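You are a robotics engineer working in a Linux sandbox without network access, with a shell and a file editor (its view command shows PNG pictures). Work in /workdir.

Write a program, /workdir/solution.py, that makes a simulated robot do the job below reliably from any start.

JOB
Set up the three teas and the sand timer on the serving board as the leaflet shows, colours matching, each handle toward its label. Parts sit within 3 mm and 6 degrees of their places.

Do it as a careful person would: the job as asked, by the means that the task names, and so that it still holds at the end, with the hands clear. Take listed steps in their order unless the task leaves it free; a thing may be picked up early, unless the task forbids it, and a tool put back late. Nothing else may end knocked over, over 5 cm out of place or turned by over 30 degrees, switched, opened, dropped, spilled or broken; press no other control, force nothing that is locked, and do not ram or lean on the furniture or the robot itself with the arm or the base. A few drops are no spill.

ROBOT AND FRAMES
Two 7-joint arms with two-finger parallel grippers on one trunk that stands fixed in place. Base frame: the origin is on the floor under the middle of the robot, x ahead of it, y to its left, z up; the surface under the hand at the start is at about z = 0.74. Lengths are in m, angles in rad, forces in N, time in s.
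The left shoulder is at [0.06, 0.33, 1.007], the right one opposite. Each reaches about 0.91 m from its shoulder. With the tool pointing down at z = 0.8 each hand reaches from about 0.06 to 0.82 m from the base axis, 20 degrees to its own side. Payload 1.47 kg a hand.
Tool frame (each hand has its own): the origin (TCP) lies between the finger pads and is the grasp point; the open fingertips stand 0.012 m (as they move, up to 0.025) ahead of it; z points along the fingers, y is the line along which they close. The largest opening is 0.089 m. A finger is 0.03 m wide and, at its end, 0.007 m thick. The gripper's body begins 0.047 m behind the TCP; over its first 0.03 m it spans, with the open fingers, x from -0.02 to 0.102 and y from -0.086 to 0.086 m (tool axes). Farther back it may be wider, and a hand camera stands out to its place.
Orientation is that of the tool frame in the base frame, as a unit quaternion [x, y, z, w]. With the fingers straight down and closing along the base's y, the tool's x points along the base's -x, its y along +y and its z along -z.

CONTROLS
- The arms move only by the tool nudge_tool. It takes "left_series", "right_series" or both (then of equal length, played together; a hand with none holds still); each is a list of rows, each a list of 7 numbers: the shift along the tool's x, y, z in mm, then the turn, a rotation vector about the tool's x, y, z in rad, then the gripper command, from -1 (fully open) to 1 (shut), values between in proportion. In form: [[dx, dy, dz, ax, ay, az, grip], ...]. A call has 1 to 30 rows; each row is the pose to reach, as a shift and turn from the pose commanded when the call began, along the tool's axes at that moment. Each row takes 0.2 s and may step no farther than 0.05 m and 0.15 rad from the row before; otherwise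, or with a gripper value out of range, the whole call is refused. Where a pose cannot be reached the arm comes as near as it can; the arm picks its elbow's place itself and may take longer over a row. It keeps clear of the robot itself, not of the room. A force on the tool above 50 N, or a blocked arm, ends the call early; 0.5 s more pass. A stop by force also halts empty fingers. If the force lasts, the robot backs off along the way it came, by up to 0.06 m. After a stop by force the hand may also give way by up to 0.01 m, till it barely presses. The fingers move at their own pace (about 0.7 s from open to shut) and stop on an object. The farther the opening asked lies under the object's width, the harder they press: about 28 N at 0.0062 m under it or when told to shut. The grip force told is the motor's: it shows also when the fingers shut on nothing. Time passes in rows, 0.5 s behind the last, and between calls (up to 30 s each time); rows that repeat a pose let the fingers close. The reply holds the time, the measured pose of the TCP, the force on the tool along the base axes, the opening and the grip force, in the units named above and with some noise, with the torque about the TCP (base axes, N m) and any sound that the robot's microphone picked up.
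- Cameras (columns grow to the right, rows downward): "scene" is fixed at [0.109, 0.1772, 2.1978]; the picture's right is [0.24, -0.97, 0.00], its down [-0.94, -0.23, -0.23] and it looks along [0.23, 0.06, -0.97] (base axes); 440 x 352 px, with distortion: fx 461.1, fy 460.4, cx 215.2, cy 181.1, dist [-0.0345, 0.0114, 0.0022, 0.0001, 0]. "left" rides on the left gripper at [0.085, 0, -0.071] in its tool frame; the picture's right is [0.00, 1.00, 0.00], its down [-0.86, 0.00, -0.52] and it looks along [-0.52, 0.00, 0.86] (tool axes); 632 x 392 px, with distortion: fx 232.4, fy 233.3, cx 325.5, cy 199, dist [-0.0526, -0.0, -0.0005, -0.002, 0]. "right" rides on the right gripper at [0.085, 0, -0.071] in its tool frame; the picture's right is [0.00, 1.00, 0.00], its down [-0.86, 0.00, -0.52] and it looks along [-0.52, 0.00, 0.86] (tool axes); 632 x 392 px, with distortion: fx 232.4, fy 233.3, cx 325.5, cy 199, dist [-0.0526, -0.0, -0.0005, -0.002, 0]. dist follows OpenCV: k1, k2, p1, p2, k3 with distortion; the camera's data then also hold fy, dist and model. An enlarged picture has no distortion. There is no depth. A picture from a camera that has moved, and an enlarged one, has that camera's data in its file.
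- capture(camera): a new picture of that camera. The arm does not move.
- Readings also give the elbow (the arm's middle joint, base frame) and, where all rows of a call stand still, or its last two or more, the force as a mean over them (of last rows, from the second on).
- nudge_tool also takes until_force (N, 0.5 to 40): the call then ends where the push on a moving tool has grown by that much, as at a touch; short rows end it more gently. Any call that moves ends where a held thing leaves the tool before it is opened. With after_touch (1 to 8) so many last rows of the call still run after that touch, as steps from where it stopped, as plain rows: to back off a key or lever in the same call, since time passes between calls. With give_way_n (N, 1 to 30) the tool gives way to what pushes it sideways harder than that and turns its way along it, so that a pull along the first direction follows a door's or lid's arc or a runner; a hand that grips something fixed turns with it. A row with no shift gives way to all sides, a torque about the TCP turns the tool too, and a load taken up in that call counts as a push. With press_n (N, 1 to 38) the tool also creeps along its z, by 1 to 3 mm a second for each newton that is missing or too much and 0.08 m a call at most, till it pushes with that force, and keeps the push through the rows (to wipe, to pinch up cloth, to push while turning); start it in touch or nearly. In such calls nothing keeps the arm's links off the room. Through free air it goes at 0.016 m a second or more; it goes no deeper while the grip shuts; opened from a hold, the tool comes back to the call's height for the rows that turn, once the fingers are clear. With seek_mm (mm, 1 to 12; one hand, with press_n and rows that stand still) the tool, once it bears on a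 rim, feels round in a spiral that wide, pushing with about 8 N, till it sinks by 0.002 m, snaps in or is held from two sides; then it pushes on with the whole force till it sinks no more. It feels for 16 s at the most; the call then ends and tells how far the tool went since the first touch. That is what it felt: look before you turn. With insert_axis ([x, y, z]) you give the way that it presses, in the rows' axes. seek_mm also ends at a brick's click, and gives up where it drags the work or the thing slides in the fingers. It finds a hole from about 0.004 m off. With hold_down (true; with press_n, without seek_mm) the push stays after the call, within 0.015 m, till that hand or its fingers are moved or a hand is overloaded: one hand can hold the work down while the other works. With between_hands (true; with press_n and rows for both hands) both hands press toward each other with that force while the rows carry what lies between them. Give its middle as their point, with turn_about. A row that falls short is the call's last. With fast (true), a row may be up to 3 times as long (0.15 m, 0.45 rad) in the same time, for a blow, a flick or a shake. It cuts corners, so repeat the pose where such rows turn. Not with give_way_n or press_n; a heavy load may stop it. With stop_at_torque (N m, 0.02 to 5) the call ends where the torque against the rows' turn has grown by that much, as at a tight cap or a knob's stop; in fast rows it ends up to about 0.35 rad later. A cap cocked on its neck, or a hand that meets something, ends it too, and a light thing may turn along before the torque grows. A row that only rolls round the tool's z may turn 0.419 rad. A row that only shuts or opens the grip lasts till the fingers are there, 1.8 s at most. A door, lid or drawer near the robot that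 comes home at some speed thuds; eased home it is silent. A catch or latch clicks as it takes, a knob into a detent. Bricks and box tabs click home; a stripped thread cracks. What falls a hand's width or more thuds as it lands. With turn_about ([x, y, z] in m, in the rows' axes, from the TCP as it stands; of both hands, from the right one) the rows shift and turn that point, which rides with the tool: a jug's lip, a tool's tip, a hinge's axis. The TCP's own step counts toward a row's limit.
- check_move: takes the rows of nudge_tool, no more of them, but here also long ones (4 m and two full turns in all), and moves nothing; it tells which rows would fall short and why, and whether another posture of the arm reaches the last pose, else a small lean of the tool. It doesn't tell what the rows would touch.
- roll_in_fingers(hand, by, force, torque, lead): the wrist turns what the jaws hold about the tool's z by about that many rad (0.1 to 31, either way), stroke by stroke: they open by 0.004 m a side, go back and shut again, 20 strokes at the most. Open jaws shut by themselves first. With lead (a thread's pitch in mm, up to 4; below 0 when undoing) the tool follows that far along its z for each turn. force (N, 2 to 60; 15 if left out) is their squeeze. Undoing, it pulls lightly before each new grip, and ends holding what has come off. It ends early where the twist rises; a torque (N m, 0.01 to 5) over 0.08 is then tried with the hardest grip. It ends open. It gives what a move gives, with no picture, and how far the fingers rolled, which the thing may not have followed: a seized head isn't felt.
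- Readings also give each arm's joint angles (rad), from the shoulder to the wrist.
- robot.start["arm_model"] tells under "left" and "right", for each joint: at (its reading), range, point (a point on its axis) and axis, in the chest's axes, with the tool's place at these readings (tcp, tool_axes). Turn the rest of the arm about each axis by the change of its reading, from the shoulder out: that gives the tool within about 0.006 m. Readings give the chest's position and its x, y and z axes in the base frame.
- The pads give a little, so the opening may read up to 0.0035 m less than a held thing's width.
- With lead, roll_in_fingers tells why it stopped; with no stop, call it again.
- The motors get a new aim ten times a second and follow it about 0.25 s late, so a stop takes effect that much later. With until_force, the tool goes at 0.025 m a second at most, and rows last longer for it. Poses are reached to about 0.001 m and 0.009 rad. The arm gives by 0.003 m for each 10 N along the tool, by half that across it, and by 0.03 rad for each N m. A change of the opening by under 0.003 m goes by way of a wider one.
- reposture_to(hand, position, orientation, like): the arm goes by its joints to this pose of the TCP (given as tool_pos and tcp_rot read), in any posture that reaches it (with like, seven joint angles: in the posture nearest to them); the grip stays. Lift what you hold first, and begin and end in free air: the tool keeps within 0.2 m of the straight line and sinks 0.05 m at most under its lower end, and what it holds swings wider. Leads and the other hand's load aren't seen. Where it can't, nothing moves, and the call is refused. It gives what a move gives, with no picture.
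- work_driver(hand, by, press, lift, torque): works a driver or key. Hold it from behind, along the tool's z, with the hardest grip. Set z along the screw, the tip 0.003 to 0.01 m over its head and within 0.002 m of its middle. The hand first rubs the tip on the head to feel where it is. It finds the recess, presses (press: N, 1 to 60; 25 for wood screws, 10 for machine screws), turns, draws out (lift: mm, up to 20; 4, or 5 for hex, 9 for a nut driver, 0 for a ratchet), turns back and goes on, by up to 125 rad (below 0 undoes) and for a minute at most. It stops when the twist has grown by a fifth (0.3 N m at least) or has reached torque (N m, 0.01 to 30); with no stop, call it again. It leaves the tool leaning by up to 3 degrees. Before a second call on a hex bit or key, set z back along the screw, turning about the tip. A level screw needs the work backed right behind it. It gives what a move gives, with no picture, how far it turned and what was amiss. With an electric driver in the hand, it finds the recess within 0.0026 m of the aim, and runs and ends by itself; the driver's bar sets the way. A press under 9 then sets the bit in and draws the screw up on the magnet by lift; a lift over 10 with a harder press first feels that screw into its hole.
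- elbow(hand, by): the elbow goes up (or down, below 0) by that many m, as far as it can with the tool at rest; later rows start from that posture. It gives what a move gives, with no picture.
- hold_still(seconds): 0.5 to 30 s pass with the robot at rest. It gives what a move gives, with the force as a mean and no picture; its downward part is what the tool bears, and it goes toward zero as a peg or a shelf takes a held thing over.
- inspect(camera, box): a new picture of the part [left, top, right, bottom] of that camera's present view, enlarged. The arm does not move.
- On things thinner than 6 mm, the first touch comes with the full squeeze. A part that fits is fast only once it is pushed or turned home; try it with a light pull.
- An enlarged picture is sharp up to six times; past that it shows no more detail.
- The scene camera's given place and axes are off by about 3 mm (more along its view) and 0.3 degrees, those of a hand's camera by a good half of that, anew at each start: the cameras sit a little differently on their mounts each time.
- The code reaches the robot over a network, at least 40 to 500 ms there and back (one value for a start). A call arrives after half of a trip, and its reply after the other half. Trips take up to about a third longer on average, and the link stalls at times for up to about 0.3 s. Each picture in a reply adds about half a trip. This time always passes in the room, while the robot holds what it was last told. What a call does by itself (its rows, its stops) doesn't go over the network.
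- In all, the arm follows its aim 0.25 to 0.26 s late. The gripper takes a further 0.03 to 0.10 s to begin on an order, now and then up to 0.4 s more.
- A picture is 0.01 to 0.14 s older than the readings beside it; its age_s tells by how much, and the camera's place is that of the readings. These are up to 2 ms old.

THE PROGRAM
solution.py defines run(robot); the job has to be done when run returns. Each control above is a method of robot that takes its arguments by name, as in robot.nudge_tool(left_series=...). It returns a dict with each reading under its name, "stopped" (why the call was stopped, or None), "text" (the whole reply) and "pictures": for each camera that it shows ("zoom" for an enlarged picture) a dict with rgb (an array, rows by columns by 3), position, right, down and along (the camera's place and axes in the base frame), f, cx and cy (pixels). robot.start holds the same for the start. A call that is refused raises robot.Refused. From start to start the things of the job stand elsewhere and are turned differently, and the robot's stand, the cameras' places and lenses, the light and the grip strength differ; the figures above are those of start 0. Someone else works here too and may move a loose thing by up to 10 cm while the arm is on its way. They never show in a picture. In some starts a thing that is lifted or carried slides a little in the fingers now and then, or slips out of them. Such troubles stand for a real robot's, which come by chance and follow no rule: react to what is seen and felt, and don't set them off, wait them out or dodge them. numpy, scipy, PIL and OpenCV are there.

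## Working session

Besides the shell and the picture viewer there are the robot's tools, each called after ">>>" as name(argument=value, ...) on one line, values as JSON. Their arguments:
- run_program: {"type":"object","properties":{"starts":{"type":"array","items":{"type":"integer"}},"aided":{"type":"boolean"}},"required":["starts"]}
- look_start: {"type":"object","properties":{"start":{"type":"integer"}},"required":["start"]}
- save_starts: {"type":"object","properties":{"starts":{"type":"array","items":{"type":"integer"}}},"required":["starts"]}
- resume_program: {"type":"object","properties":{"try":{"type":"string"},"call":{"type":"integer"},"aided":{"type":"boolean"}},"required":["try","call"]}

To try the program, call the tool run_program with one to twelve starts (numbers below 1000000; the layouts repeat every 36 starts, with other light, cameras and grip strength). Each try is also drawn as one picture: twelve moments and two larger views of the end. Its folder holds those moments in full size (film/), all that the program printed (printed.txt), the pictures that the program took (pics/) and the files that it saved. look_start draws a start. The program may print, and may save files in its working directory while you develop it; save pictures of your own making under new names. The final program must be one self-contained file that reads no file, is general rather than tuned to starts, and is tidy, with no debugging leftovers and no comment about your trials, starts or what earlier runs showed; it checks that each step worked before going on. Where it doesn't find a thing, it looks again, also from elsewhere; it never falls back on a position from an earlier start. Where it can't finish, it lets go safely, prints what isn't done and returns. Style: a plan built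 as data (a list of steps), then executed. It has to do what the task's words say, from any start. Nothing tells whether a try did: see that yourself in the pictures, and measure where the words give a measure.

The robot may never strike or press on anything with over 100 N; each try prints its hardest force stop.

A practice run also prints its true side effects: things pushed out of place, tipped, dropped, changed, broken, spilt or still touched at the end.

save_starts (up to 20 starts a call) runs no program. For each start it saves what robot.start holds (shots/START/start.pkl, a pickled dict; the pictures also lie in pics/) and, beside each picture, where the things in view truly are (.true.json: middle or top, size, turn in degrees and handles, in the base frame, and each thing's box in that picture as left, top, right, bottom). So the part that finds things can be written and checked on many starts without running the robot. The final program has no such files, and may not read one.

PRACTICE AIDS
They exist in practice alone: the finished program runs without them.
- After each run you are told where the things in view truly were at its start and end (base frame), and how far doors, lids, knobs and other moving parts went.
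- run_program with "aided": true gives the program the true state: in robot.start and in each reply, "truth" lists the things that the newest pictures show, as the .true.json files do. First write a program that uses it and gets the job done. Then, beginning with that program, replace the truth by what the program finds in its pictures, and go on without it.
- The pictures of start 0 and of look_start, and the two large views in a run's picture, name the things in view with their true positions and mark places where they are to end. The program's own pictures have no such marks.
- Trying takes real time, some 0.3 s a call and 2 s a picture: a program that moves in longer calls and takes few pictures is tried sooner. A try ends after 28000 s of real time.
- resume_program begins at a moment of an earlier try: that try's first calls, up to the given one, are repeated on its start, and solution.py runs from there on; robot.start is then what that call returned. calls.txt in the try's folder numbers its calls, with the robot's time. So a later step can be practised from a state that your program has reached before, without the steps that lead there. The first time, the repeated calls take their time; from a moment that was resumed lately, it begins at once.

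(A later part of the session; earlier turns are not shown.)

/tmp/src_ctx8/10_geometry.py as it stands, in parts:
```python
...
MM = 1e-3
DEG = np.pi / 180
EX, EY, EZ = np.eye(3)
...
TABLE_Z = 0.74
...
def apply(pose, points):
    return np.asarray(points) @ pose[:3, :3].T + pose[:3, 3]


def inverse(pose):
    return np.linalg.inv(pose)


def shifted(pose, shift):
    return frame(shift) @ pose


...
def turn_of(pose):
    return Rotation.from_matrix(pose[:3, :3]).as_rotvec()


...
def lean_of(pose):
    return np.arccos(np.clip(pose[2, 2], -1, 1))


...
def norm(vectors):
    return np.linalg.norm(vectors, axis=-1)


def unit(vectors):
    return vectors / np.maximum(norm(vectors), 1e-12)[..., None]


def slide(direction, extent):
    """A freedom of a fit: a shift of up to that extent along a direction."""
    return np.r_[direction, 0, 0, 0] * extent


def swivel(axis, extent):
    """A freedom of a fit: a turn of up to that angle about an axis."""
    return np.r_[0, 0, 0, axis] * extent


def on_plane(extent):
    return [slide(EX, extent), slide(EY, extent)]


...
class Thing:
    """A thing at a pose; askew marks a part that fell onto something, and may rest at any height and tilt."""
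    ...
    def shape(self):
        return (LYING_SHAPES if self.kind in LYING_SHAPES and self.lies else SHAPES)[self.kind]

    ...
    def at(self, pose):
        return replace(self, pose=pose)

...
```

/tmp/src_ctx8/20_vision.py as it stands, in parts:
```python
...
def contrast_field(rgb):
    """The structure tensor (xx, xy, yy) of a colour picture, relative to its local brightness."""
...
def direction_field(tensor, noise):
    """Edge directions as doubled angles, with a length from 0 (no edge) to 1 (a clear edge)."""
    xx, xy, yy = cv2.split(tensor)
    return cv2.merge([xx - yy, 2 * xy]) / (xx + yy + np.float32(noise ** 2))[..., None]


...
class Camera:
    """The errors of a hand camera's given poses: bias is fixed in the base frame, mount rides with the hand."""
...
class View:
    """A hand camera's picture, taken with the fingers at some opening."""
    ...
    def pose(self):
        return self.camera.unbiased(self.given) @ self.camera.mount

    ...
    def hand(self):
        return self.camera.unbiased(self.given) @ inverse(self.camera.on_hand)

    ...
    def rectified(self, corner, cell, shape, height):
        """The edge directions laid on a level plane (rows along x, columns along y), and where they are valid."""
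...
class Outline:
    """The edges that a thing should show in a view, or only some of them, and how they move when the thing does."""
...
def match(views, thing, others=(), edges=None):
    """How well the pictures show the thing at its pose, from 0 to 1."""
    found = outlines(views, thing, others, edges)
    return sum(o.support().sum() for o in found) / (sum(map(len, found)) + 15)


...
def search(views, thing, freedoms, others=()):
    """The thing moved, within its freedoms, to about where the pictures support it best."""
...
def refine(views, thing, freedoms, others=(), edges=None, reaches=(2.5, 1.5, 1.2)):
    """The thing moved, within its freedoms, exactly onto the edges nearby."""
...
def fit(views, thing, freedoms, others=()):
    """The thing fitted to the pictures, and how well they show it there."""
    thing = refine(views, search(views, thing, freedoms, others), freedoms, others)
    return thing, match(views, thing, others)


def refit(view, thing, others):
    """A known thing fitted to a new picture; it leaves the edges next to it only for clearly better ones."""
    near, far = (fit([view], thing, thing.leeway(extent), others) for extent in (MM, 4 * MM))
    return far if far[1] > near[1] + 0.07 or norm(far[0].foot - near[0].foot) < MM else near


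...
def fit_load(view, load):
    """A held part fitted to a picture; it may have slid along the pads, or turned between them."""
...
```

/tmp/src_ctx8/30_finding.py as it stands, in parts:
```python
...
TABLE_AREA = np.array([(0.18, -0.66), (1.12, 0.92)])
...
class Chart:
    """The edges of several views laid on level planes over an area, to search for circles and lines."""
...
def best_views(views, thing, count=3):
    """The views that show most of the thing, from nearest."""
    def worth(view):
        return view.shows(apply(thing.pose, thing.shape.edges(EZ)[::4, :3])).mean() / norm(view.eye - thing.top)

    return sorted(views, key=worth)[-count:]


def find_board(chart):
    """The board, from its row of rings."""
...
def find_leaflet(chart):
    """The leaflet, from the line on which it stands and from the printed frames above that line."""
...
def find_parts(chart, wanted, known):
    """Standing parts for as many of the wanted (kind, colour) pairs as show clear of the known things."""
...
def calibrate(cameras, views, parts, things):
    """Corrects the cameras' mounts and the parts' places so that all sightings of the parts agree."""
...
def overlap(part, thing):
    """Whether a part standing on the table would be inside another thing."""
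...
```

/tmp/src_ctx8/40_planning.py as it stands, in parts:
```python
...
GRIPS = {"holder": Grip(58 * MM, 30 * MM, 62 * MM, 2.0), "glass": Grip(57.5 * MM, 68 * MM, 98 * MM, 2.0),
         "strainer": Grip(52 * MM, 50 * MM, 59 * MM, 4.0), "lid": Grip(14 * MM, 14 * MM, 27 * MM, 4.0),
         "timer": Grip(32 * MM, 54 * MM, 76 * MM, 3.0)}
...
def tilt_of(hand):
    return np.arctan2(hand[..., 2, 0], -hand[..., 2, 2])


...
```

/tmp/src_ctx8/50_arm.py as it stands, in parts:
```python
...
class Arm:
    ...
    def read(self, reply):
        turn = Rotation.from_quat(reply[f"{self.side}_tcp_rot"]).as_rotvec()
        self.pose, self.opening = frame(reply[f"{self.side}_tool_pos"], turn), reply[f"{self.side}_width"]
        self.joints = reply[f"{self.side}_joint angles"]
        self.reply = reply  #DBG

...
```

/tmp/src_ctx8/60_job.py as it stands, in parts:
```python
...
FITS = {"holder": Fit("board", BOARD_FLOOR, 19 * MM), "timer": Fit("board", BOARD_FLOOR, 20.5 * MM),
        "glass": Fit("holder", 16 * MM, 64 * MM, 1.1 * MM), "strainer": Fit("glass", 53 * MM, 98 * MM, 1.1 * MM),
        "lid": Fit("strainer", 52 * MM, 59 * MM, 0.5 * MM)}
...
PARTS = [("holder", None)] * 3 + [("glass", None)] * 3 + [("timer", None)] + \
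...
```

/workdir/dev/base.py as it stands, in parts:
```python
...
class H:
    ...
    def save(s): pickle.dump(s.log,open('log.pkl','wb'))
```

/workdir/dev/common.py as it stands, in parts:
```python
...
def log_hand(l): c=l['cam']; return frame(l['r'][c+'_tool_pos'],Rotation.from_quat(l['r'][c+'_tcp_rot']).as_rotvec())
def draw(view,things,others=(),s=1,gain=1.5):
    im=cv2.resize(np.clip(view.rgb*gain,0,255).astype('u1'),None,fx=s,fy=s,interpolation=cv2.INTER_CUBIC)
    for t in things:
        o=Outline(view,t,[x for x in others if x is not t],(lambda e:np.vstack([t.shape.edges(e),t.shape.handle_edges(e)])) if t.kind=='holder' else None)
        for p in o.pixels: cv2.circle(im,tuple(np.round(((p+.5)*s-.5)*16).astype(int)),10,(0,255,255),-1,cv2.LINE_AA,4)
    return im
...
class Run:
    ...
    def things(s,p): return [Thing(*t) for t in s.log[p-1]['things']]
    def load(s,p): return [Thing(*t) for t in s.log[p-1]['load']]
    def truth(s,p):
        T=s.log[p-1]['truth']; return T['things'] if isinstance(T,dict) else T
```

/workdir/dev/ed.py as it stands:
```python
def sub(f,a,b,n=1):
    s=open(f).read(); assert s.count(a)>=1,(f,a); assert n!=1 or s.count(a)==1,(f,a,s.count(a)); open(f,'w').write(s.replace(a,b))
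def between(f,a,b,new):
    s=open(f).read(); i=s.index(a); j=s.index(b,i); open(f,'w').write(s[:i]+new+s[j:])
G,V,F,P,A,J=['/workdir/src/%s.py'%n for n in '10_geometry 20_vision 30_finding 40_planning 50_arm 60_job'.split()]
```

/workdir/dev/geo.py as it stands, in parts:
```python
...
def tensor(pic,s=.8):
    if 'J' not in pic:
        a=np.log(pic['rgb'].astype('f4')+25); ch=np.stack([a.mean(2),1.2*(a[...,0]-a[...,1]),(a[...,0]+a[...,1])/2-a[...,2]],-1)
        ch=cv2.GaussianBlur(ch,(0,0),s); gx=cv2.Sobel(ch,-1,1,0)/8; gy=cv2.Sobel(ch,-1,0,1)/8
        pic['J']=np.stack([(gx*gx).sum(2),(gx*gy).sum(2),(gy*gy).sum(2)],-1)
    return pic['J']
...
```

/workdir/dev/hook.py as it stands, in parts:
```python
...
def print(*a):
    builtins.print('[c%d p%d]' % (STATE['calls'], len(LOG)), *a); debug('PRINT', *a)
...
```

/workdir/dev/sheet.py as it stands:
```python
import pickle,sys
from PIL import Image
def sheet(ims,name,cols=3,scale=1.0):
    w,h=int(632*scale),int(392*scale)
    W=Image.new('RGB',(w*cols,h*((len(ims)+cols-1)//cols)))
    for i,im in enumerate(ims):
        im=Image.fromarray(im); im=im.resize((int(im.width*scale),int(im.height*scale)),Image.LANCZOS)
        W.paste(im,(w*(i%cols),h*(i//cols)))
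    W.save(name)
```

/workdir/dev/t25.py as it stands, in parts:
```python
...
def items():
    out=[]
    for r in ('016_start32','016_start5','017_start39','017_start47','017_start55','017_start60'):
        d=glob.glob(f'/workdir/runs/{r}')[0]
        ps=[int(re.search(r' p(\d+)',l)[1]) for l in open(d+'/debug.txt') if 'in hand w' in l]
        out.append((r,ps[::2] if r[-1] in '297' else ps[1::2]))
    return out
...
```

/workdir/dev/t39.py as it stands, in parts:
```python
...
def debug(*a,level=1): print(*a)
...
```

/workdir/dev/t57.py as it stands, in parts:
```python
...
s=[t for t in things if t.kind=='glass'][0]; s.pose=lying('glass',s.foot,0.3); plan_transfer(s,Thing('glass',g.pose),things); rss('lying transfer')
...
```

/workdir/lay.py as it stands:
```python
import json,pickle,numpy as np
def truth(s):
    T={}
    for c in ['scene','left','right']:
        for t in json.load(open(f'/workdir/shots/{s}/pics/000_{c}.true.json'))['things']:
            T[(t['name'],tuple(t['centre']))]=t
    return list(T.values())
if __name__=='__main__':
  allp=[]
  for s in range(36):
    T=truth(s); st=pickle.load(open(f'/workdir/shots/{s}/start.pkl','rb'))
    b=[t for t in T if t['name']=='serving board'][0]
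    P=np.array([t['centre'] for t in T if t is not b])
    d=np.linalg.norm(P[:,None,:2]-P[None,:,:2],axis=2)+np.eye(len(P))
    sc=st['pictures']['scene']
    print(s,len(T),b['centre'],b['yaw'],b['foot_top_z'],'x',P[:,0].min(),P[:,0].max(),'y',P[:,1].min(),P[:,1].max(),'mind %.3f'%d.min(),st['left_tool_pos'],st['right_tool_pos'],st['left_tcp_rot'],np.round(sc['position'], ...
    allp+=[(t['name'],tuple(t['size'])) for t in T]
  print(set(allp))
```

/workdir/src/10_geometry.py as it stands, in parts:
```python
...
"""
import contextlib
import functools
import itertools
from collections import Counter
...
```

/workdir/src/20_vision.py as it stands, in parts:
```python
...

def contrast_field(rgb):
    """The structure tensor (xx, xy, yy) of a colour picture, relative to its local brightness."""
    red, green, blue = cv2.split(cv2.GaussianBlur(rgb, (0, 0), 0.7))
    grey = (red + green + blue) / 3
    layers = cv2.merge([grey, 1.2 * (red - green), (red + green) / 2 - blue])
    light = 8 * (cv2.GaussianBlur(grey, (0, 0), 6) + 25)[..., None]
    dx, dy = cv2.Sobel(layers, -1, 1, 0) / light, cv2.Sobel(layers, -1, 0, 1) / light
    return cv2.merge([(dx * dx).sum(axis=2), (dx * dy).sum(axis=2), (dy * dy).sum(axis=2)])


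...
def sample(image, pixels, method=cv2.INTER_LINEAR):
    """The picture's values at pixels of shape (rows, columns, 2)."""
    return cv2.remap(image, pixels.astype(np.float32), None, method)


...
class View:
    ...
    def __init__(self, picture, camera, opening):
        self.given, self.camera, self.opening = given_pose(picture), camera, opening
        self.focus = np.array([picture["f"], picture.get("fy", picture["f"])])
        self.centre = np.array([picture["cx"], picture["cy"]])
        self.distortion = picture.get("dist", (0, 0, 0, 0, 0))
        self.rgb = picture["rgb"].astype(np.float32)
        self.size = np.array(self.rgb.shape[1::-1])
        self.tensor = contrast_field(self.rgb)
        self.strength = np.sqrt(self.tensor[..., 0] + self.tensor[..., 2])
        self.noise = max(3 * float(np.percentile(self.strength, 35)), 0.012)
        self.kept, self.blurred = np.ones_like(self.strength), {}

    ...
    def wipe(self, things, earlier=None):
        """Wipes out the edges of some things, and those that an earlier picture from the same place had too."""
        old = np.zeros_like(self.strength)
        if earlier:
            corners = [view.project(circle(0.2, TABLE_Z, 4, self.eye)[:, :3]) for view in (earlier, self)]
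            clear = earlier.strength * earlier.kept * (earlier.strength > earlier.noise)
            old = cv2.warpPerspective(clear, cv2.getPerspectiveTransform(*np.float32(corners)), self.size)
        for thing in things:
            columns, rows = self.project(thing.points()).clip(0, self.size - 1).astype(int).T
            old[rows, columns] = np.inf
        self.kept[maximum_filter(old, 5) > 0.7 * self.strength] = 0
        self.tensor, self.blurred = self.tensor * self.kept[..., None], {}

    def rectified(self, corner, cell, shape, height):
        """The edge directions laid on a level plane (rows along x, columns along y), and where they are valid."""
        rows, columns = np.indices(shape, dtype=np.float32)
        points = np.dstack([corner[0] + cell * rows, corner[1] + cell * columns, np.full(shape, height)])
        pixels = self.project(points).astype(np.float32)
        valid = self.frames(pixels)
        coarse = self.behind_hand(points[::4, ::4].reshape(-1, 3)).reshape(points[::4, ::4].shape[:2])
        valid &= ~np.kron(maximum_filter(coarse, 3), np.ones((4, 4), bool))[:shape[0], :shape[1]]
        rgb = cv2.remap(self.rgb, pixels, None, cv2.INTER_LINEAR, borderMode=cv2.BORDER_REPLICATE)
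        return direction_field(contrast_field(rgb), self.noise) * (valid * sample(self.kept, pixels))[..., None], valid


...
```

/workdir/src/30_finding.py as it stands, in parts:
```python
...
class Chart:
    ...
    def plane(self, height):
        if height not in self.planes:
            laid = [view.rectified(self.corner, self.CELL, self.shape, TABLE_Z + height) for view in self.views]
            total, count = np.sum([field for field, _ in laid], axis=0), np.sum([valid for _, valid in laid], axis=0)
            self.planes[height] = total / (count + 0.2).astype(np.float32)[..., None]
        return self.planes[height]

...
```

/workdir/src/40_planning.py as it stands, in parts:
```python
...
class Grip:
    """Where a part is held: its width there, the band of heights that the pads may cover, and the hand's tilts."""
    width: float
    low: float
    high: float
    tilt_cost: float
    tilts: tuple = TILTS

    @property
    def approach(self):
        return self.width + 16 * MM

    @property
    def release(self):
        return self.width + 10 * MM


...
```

View /workdir/v/a.png

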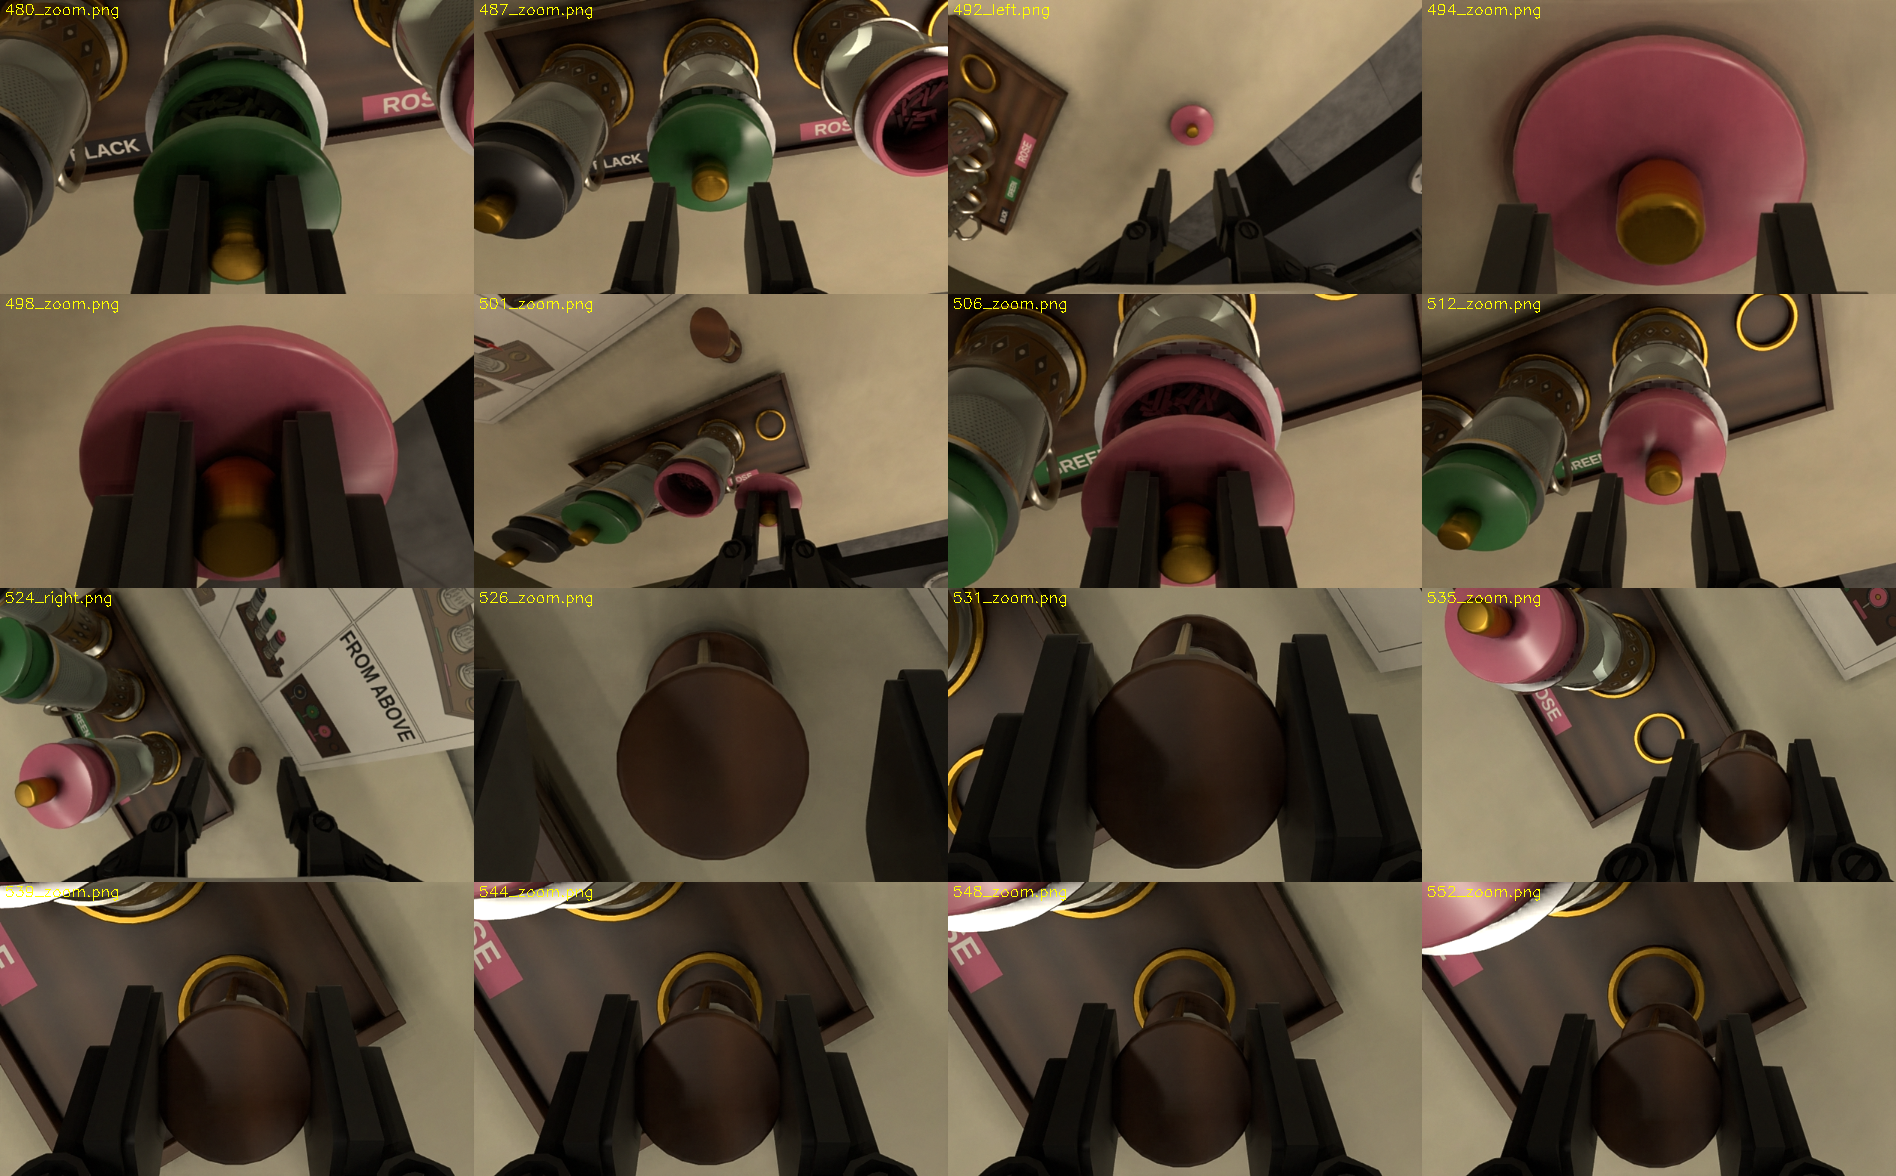

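```bash
cd /workdir/dev && python - <<'E'
from PIL import Image
import numpy as np,glob,cv2
fs=sorted(glob.glob('/workdir/runs/031_start116/pics/*.png'),key=lambda f:int(f.split('/')[-1].split('_')[0]))
sel=[f for f in fs if int(f.split('/')[-1].split('_')[0]) in (557,560,563,568,574,591,593,600,654,656,660,689,691,695,705,717,719,723,734,742)]
ims=[]
for f in sel:
    im=cv2.resize(np.clip(np.array(Image.open(f).convert('RGB'))*1.3,0,255).astype('u1'),(395,245)); cv2.putText(im,f.split('/')[-1],(4,14),0,.5,(255,255,0)); ims.append(im)
while len(ims)%4: ims.append(ims[0]*0)
Image.fromarray(np.vstack([np.hstack(ims[i:i+4]) for i in range(0,len(ims),4)])).save('/workdir/v/a.png')
E
cat ../runs/031_start116/pics/539_zoom.json | tr -d ' \n'; echo; ls ../runs/031_start116; for d in ../runs/016_start8 ../runs/025_start44; do grep -n "timer on ring 4 " -A22 $d/debug.txt | cut -c1-160 | head -34; done
```

```text
{"position":[0.6776,0.032,0.9659],"right":[0.8613,-0.5081,-0.0044],"down":[-0.5079,-0.8612,0.0208],"along":[-0.0144,-0.0157,-0.9998],"f":722.7,"cx":316.4,"cy":62.6,"age_s":0.042}
calls.txt
film
film.png
pics
printed.txt
solution.py
259:[c463 p94 t842] timer on ring 4 right cost 1.0 tilt 30 [0.76  0.019 0.74 ]
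260- [c474 p95 t863]       timer moved [-0.401  0.796] score 0.77 share 1.00
261- [c476 p96 t866]       timer moved [ 0.12 -0.65] score 0.78 share 1.00
262-[c476 p96 t866]       truth pre-grasp est-true [-0.46 -0.42  0.  ] tilt 0 
263-[c478 p96 t871]    gripped 0.0315 pose err [ 1.39 -0.89 -1.54]
264-[c480 p97 t874]    in hand w 0.0315 [ 0.06 -0.18  0.37] pitch -0.1 0.48
265-[c480 p97 t874]       truth in hand est-true [ 1.1  -0.96  0.08] tilt 1 
266- [c483 p98 t877]       board moved [-0.47 -0.17] score 0.82 share 0.30
267- [c483 p98 t877]       board moved [-0.42  0.07] score 0.81 share 0.30
268-[c487 p99 t882]    in hand w 0.0315 [ 0.06 -0.05  0.15] pitch -0.1 0.56
269-[c487 p99 t882]       truth in hand est-true [ 0.27 -0.22 -0.09] tilt 1 
270- [c487 p99 t882]       board moved [0.18 0.15] score 0.68 share 0.15
271-[c488 p99 t885]    entry err [ 0.37 -0.87 10.32]
272-[c490 p99 t889]    touch [ 0.781 -0.126  0.52 ] stop
273- [c493 p100 t893]       timer moved [-1.76 -0.25] score 0.66 share 1.00
274-[c493 p100 t893]    seated True vs ring [-0.975 -0.373  0.   ] turn 0.0
275-[c493 p100 t893]       truth seated est-true [-0.586 -0.85   0.   ] tilt 0 
276-[c508 p102 t916]      final timer [0.63 0.7  0.  ] 0.68
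277-[c508 p102 t916]      final pink lid [ 0.88 -0.02  0.  ] 0.88
278-[c508 p102 t916]      final green lid [1.56 0.26 0.  ] 0.87
279-[c508 p102 t916]      final black lid [ 0.48 -0.67  0.  ] 0.77
280-[c508 p102 t916]    seek board [0.642 0.146 0.74 ] []
281-[c515 p102 t930] cpu 131.9385111
360:[c929 p183 t1635] timer on ring 4 right cost 1.0 tilt 30 [0.76  0.019 0.74 ]
361- [c938 p184 t1649]       timer moved [-0.193  0.806] score 0.76 share 1.00
362- [c940 p185 t1652]       timer moved [ 0.33 -0.5 ] score 0.78 share 1.00
363-[c940 p185 t1652]       truth pre-grasp est-true [-0.21 -0.28  0.  ] tilt 0 
364-[c942 p185 t1658]    gripped 0.0318 pose err [-0.35  0.17  0.36]
365-[c944 p186 t1661]    in hand w 0.0318 [-0.21 -0.36  0.22] pitch -0.1 0.73
366-[c944 p186 t1661]       truth in hand est-true [0.05 0.15 0.26] tilt 0 
367-[c947 p186 t1667] TEXT ["right joints allow a turn about the tool's z of: [4.189, -2.793]", 'heard: thud']
368-[c947 p186 t1667] INJECT aside timer
369-[c948 p186 t1669] PRINT timer on ring 4: the timer slipped out of the fingers
370-[c950 p186 t1672]    missing [('timer', None), ('lid', 'pink')]
371-[c999 p196 t1733]    seek fallen timer on ring 4
372- [c999 p196 t1733]       cand [0.695 0.025 0.772] lean 91 score 0.37 True
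373- [c999 p196 t1733]       cand [0.695 0.025 0.772] lean 87 score 0.36 True
374- [c999 p196 t1733]       cand [0.695 0.025 0.771] lean 85 score 0.37 True
375- [c999 p196 t1733]       cand [0.695 0.025 0.772] lean 92 score 0.37 True
376- [c999 p196 t1733]       cand [0.695 0.026 0.77 ] lean 96 score 0.37 True
377- [c999 p196 t1733]       cand [0.695 0.026 0.77 ] lean 96 score 0.37 True
378- [c999 p196 t1733]       cand [0.695 0.022 0.775] lean 96 score 0.34 True
379- [c999 p196 t1733]       cand [0.694 0.024 0.766] lean 93 score 0.35 True
380- [c999 p196 t1733]       cand [0.695 0.026 0.771] lean 95 score 0.37 True
381- [c999 p196 t1733]       cand [0.695 0.024 0.77 ] lean 86 score 0.36 True
382- [c999 p196 t1733]       cand [0.72  0.293 0.758] lean 83 score 0.19 True
```

View /workdir/v/a.png

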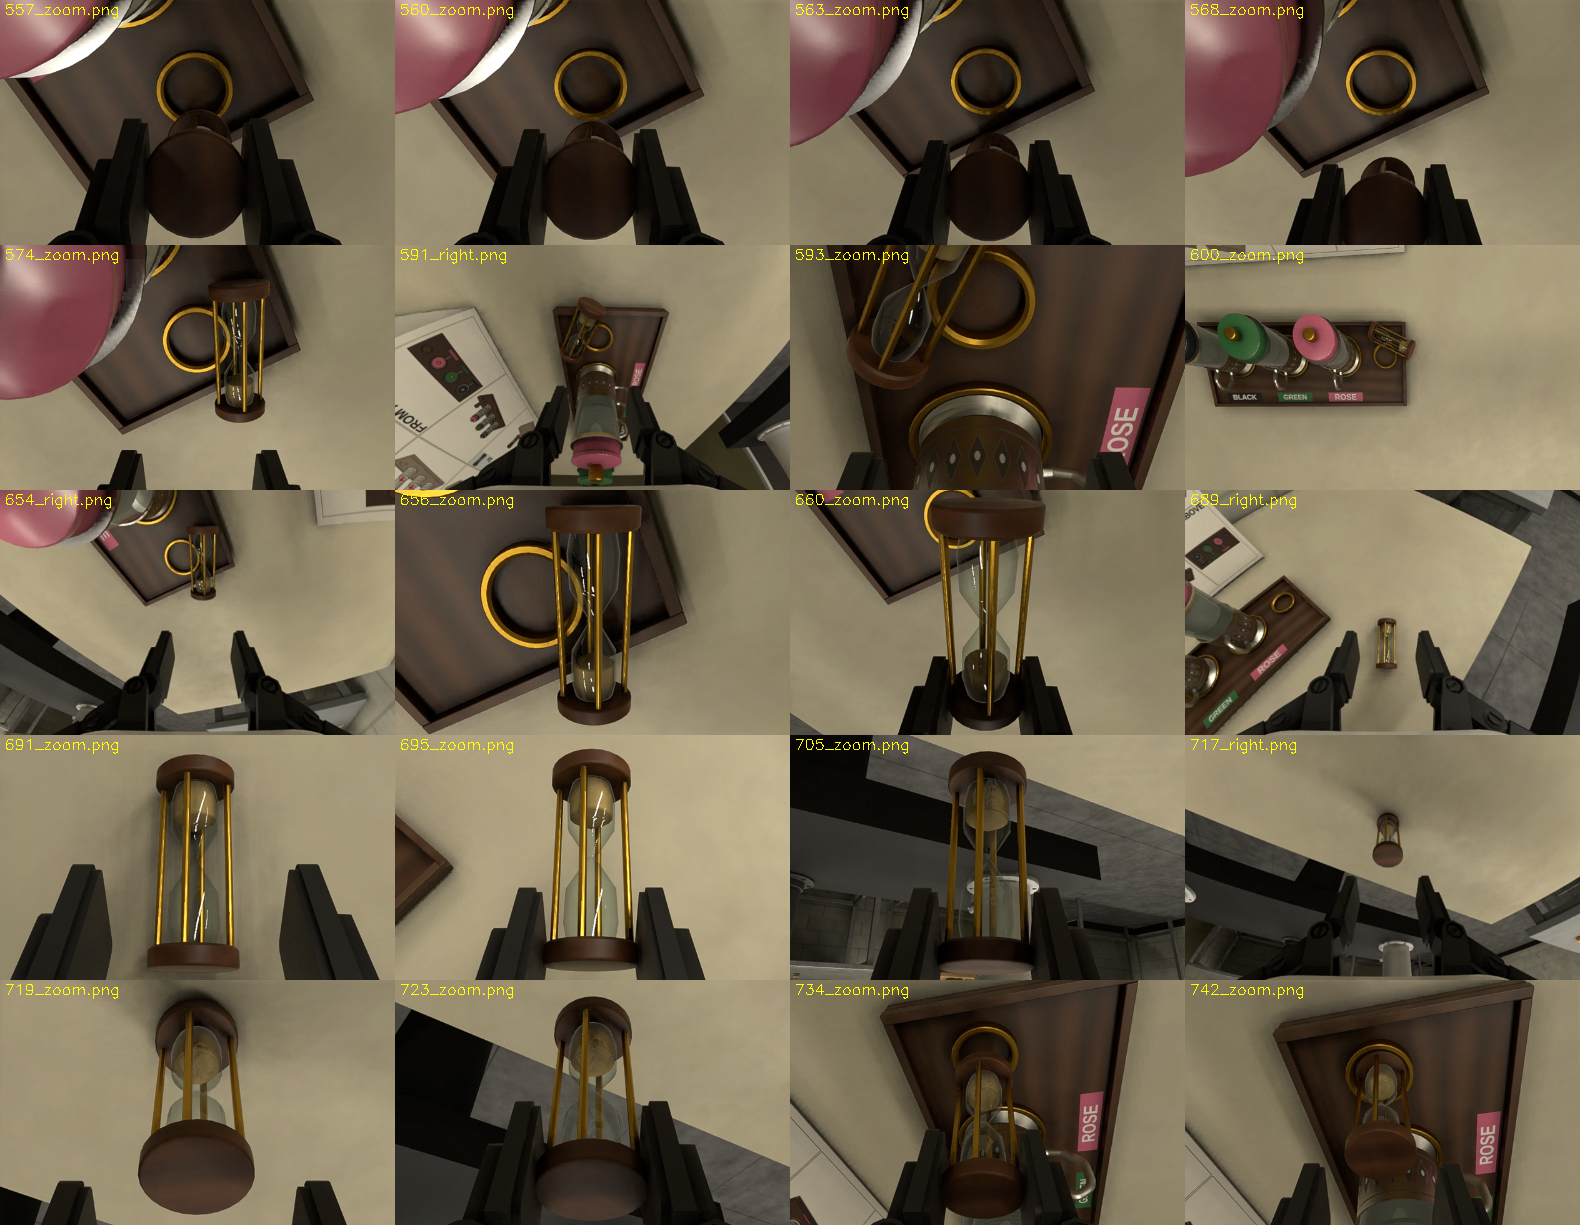

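```bash
cd /workdir/dev && cat > plain.py <<'E'
from common import *
class Plain:
    """a run without a log: pictures and their json only"""
    def __init__(s,d):
        s.dir='/workdir/runs/'+d; s.files={int(f.split('/')[-1].split('_')[0]):f for f in glob.glob(s.dir+'/pics/*.png') if '/000_' not in f}; s.keys=sorted(s.files); s.cams={k:Camera() for k in('left','right')}
    def view(s,k,side,w=.089):
        p=json.load(open(s.files[k][:-3]+'json')); p['rgb']=np.array(Image.open(s.files[k]).convert('RGB')); return View(p,s.cams[side],w)
    def survey(s):
        views=[s.view(k,'left' if i<4 else 'right') for i,k in enumerate(s.keys[:8])]
        chart=Chart(views,TABLE_AREA); fur=[find_board(chart),find_leaflet(chart)]; things=fur+find_parts(chart,PARTS,fur)
        close=[s.view(k,'right' if i<4 else 'left') for i,k in enumerate(s.keys[8:16])]
        calibrate(list(s.cams.values()),views+close,[t for t in things if t.kind in('strainer','lid','glass')],things)
        fur[0].pose=fit(best_views(views,fur[0]),fur[0],on_plane(5*MM),things[1:])[0].pose
        return things
if __name__=='__main__':
    R=Plain(sys.argv[1]); T=R.survey(); pickle.dump(([(t.kind,t.pose,t.colour) for t in T],{k:c.mount for k,c in R.cams.items()}),open('/tmp/%s.pkl'%sys.argv[1],'wb'))
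E
OMP_NUM_THREADS=1 python plain.py 031_start116; cat > t58.py <<'E'
from plain import *
R=Plain('031_start116'); T,M=pickle.load(open('/tmp/031_start116.pkl','rb')); T=[Thing(*t) for t in T]
for k in M: R.cams[k].mount=M[k]
board=T[0]; timer=[t for t in T if t.kind=='timer'][0]
v=R.view(526,'right',.048); timer,sc=refit(v,timer,[]); print(timer.foot,sc)
g=GRIPS['timer']; hold=inverse(v.hand)@shifted(timer.pose,EZ*(g.high-g.low+12*MM)); ims=[]
board,sc=refit(R.view(535,'right',.032),board,[]); print(board.foot,sc)
for k in (531,539,544,548,552,557,560,563):
    v=R.view(k,'right',.0316); load=timer.at(v.hand@hold); new,sc=fit_load(v,load) if len(sys.argv)<2 else fit_load(v,load,board)
    print(k,'before %.2f after %.2f'%(match([v],load),sc),'foot moved',(new.foot-load.foot)/MM,'pitch %.1f'%(turn_of(new.pose@inverse(load.pose))@v.hand[:3,1]/DEG),'hand tilt %.1f'%(tilt_of(v.hand)/DEG))
    hold=inverse(v.hand)@new.pose; ims.append(draw(v,[new],[],gain=1.6)[:, 100:532])
Image.fromarray(np.vstack([np.hstack(ims[i:i+4]) for i in range(0,len(ims),4)])).save('/workdir/v/a.png')
E
python t58.py
```

```text
[0.76   0.0205 0.74  ] 0.7609027417838375
[0.6425 0.1458 0.74  ] 0.562439590184888
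531 before 0.25 after 0.48 foot moved [ 0.4619  0.9781 -0.0768] pitch -0.0 hand tilt 29.9
539 before 0.46 after 0.69 foot moved [-0.4128  2.4889 -0.8761] pitch 1.6 hand tilt 29.9
544 before 0.51 after 0.68 foot moved [2.5791 4.4631 0.427 ] pitch 4.2 hand tilt 27.2
548 before 0.43 after 0.62 foot moved [2.6834 4.7151 0.7586] pitch 3.8 hand tilt 24.2
552 before 0.39 after 0.60 foot moved [3.1637 6.3032 0.4447] pitch 6.5 hand tilt 19.7
557 before 0.30 after 0.58 foot moved [3.907  7.2588 4.7433] pitch 4.0 hand tilt 15.2
560 before 0.20 after 0.53 foot moved [ 5.5969 10.4997  5.2579] pitch 6.7 hand tilt 9.5
563 before 0.09 after 0.49 foot moved [  2.9588   6.2497 -14.7164] pitch 4.9 hand tilt 3.2
```

View /workdir/v/a.png

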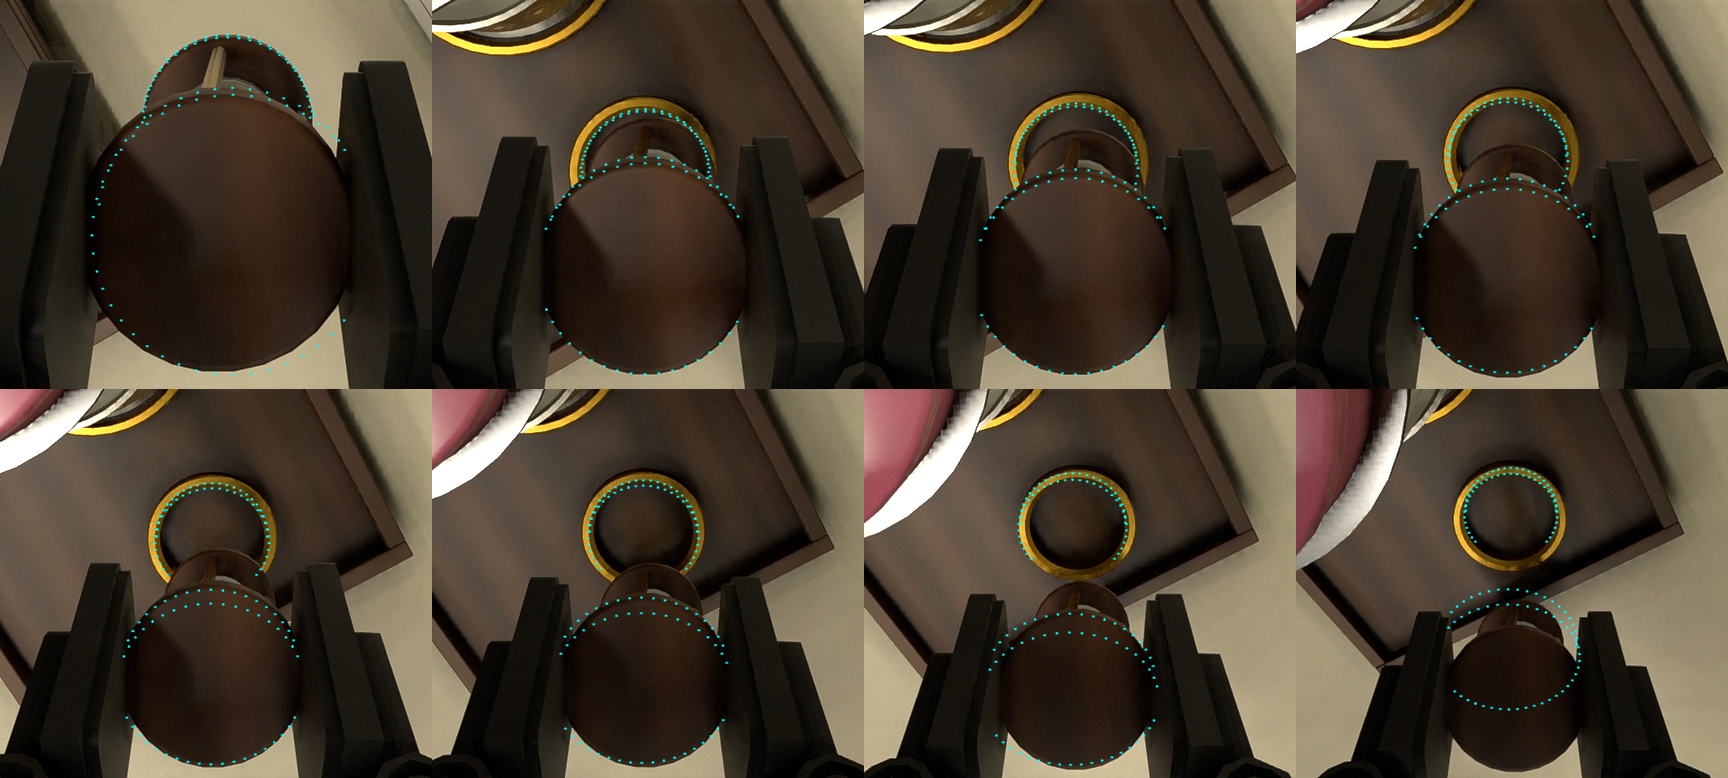

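```bash
cd /workdir/dev && python - <<'E'
from ed import *
sub(G,"import contextlib\n","import contextlib\nimport copy\n")
between(V,'        self.rgb = picture["rgb"].astype','    @property\n    def pose','''        self.rgb, self.size = picture["rgb"], np.array(picture["rgb"].shape[1::-1])
        self.tensor, self.blurred = contrast_field(self.rgb.astype(np.float32)), {}
        self.noise = max(3 * float(np.percentile(self.strength, 35)), 0.012)
        self.kept = np.ones(self.rgb.shape[:2], bool)

    def directions(self, blur):
        """The blurred edge directions; those of the least and of the latest blur are remembered."""
        blur = round(blur, 1)
        if blur not in self.blurred:
            self.blurred = dict(sorted(self.blurred.items())[:1])
            self.blurred[blur] = cv2.GaussianBlur(direction_field(self.tensor, self.noise), (0, 0), blur)
        return self.blurred[blur]

    @property
    def strength(self):
        return np.sqrt(self.tensor[..., 0] + self.tensor[..., 2])

''')
sub(V,"return cv2.remap(image, pixels.astype(np.float32), None, method)","return cv2.remap(np.float32(image), np.float32(pixels), None, method)")
sub(V,"clear = earlier.strength * earlier.kept * (earlier.strength > earlier.noise)","clear = earlier.strength * (earlier.strength > earlier.noise)")
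sub(V,"""        self.kept[maximum_filter(old, 5) > 0.7 * self.strength] = 0
        self.tensor, self.blurred = self.tensor * self.kept[..., None], {}
""","""        self.keep(maximum_filter(old, 5) <= 0.7 * self.strength)

    def keep(self, pixels):
        self.kept, self.tensor, self.blurred = self.kept & pixels, self.tensor * pixels[..., None], {}

    def without(self, thing):
        \"\"\"The same view with a strip round each of a thing's edges wiped out.\"\"\"
        view, outline, kept = copy.copy(self), Outline(self, thing), np.ones(self.kept.shape, np.uint8)
        for point, pixel, (x, y) in zip(outline.points, outline.pixels, outline.normals):
            millimetre = MM * self.focus[0] / norm(point - self.eye)
            ends = np.rint(pixel + np.outer((-2, 2), (y, -x)) * millimetre).astype(int)
            cv2.line(kept, *ends, 0, round(STRIP * millimetre) + 2)
        view.keep(kept > 0)
        return view
""")
sub(V,"rgb = cv2.remap(self.rgb, pixels,","rgb = cv2.remap(np.float32(self.rgb), pixels,")
sub(V,"def contrast_field","STRIP = 2\n\n\ndef contrast_field")
sub(F,"""            laid = [view.rectified(self.corner, self.CELL, self.shape, TABLE_Z + height) for view in self.views]
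            total, count = np.sum([field for field, _ in laid], axis=0), np.sum([valid for _, valid in laid], axis=0)
""","""            total, count = 0, 0
            for view in self.views:
                field, valid = view.rectified(self.corner, self.CELL, self.shape, TABLE_Z + height)
                total, count = total + field, count + valid
""")
E
python -c "
import numpy as np; a=np.ones((3,3),'f4'); print(np.__version__, np.float32(a) is a)"
OMP_NUM_THREADS=1 python t57.py 030_start66 b; python - <<'E'
import pickle,numpy as np
a,b=[pickle.load(open('/tmp/t57_030_start66_%s.pkl'%k,'rb')) for k in 'ab']; print(max(abs(x[2]-y[2]).max() for x,y in zip(a,b)))
E
sed -i 's/fit_load(v,load) if len(sys.argv)<2 else fit_load(v,load,board)/fit_load(v.without(board) if k>531 else v,load)/' t58.py; python t58.py
```

```text
2.3.5 True
start now 117 MB peak 114 MB cpu 1
views now 155 MB peak 166 MB cpu 2
furniture now 204 MB peak 225 MB cpu 15
parts 15 now 220 MB peak 268 MB cpu 37
[2, 2, 2, 2, 2, 2, 2, 2] 8
calibrate now 285 MB peak 278 MB cpu 44
[2, 2, 2, 2, 2, 2, 2, 2, 2, 2, 2, 2, 2, 2, 2, 2]
wiped now 240 MB peak 280 MB cpu 45
transfer now 261 MB peak 280 MB cpu 46
lying transfer now 261 MB peak 280 MB cpu 46
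0.0
[0.76   0.0205 0.74  ] 0.7609027417838375
[0.6425 0.1458 0.74  ] 0.562439590184888
531 before 0.25 after 0.48 foot moved [ 0.4619  0.9781 -0.0768] pitch -0.0 hand tilt 29.9
539 before 0.46 after 0.44 foot moved [-2.518  -1.0345 -3.4675] pitch -0.8 hand tilt 29.9
544 before 0.48 after 0.41 foot moved [ 0.0269 -0.0228 -0.0846] pitch 0.0 hand tilt 27.2
548 before 0.43 after 0.40 foot moved [-0.0719 -0.1284  0.0343] pitch -0.1 hand tilt 24.2
552 before 0.44 after 0.36 foot moved [-0.0045  0.0141  0.047 ] pitch -0.1 hand tilt 19.7
557 before 0.42 after 0.59 foot moved [-4.4851 -7.5028  3.6242] pitch -7.7 hand tilt 15.2
560 before 0.61 after 0.60 foot moved [-0.0325 -0.0471 -0.0964] pitch -0.0 hand tilt 9.5
563 before 0.63 after 0.54 foot moved [ 0.049  -0.0233 -0.1421] pitch 0.1 hand tilt 3.2
```

View /workdir/v/a.png

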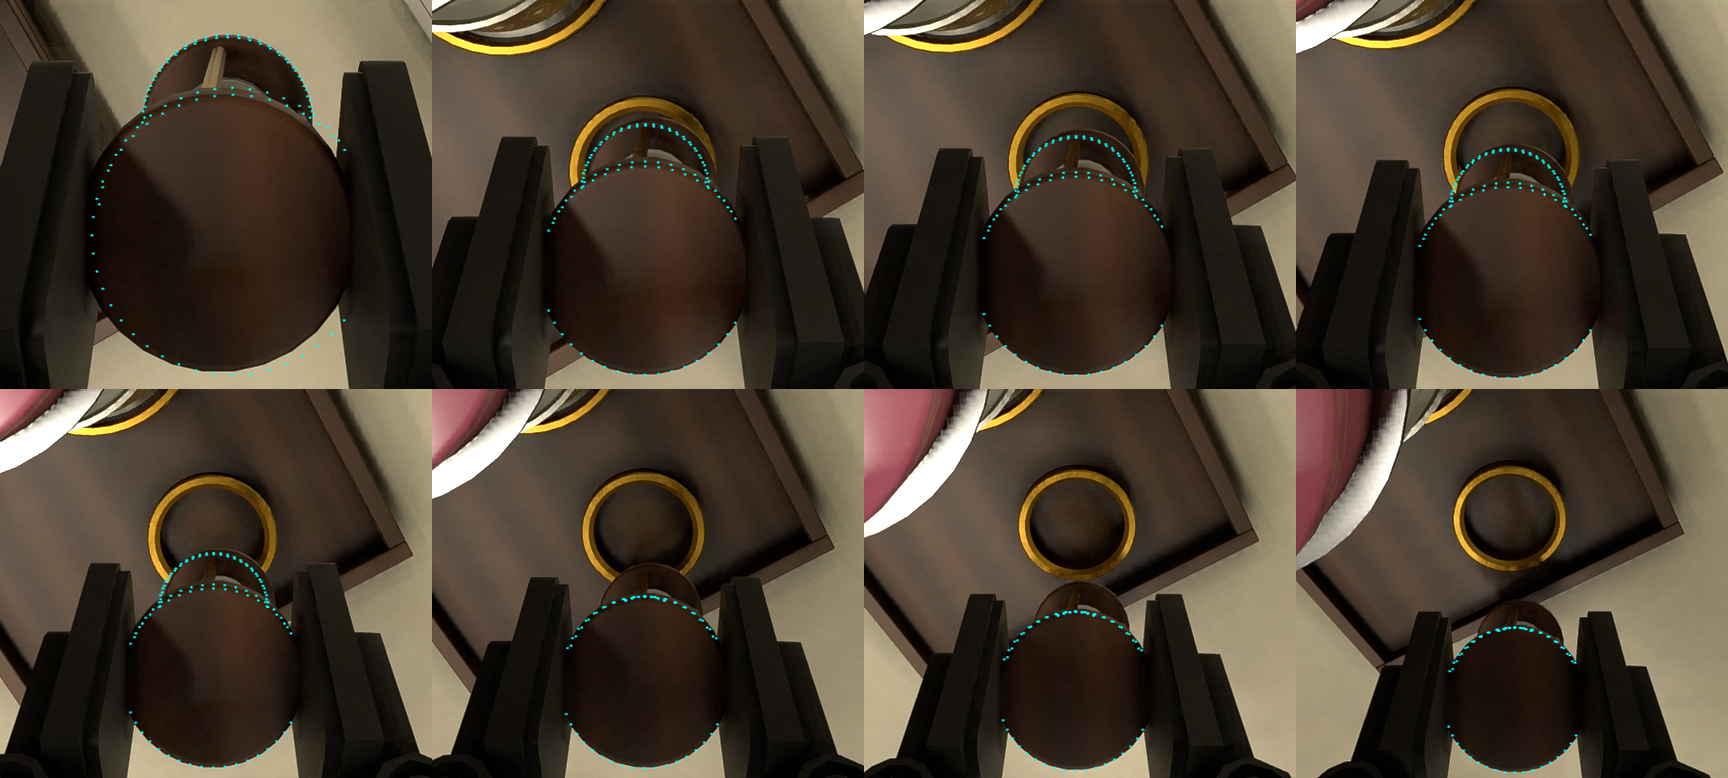

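```bash
cd /workdir/dev && cat > t59.py <<'E'
from common import *
import re
from multiprocessing import Pool
NAMES = {'holder': 'glass holder', 'glass': 'tea glass', 'timer': 'sand timer'}
def fit_load2(view, load):
    closing = view.hand[:3, 1]
    expected = len(Outline(view, load))
    def freedoms(along, sinking, pitching):
        return [slide(unit(np.cross(closing, EZ)), along), slide(closing, MM), slide(EZ, sinking), swivel(closing, pitching)]
    def fitted(guess, searched):
        found = refine([view], search([view], guess, searched), slight, reaches=(4, 3, 2, 1.5, 1.2))
        return found, match([view], found) * min((len(Outline(view, found)) + 15) / (0.9 * expected + 15), 1)
    def credit(found, score):
        return score - 0.05 - 0.01 * lean_of(found.pose @ inverse(load.pose)) / DEG
    slight = freedoms(2 * MM, MM, DEG)
    kept = fitted(load, slight[:2])
    if kept[1] > 0.72: return kept
    guesses = [load.at(shifted(load.pose, -EZ * sunk * MM)) for sunk in range(-4, 33, 4)]
    slid = max((fitted(guess, freedoms(5 * MM, 3 * MM, 7 * DEG)) for guess in guesses), key=lambda pair: credit(*pair))
    return slid if credit(*slid) > kept[1] else kept
def work(d):
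    out=[]
    try: R=Run(d)
    except Exception: return out
    L=open(R.dir+'/debug.txt').read().split('\n'); lastg=False
    for i,l in enumerate(L):
        if 'gripped' in l: lastg=True
        m=re.match(r'\[c\d+ p(\d+) .*  in hand w',l)
        if not m: continue
        first,lastg=lastg,False
        p=int(m.group(1))
        if not R.log[p-1]['truth'] or not R.load(p): continue
        load=R.load(p)[0]
        if load.lies: continue
        v=R.view(p); load=load.at(v.hand@inverse(log_hand(R.log[p-1]))@load.pose)
        name=NAMES.get(load.kind) or f"{load.colour} strainer"+(' lid' if load.kind=='lid' else '')
        T=[t for t in R.truth(p) if t['name']==name]
        if not T: continue
        cen=lambda x:apply(x.pose,[0,-.0153*(x.kind=='holder'),x.shape.height/2])
        t=min(T,key=lambda t:norm(t['centre']-cen(load)))
        TT=R.things(p); below=FITS[load.kind].below; S=[x for x in TT if x.kind==below]
        if not S: continue
        S=min(S,key=lambda x:norm((x.foot-load.foot)[:2]))
        over=not first and (norm((S.foot-load.foot)[:2])<.01 if below!='board' else overlap(load,S))
        slid=norm(t['centre']-cen(load))>2*MM
        if not (over or slid or load.kind=='timer'): continue
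        row=dict(d=d,p=p,kind=load.kind,over=over,tilt=tilt_of(v.hand)/DEG,prior=(cen(load)-t['centre'])/MM,ttilt=t['tilt'])
        w=v.without(S) if over else v
        for k,(f,vv) in dict(old=(fit_load,v),wipe=(fit_load,w),both=(fit_load2,w)).items():
            if k=='wipe' and not over: row[k]=row['old']; continue
            n,sc=f(vv,load); row[k]=((cen(n)-t['centre'])/MM,lean_of(n.pose)/DEG,sc,(n.foot-load.foot)/MM)
        out.append(row)
    return out
if __name__=='__main__':
    ds=[os.path.basename(d) for d in sorted(glob.glob('/workdir/runs/0[123]*')) if os.path.exists(d+'/log.pkl') and os.path.basename(d)[:3] in ('016','017','024','027','028','030')]
    print(len(ds)); pickle.dump(sum(Pool(2).map(work,ds,1),[]),open('/tmp/t59.pkl','wb'))
E
export OMP_NUM_THREADS=1; time python t59.py
```

```text
41
Still running in the background as job /tmp/bash_jobs.1000/23086e7614da (pid 22366).
```

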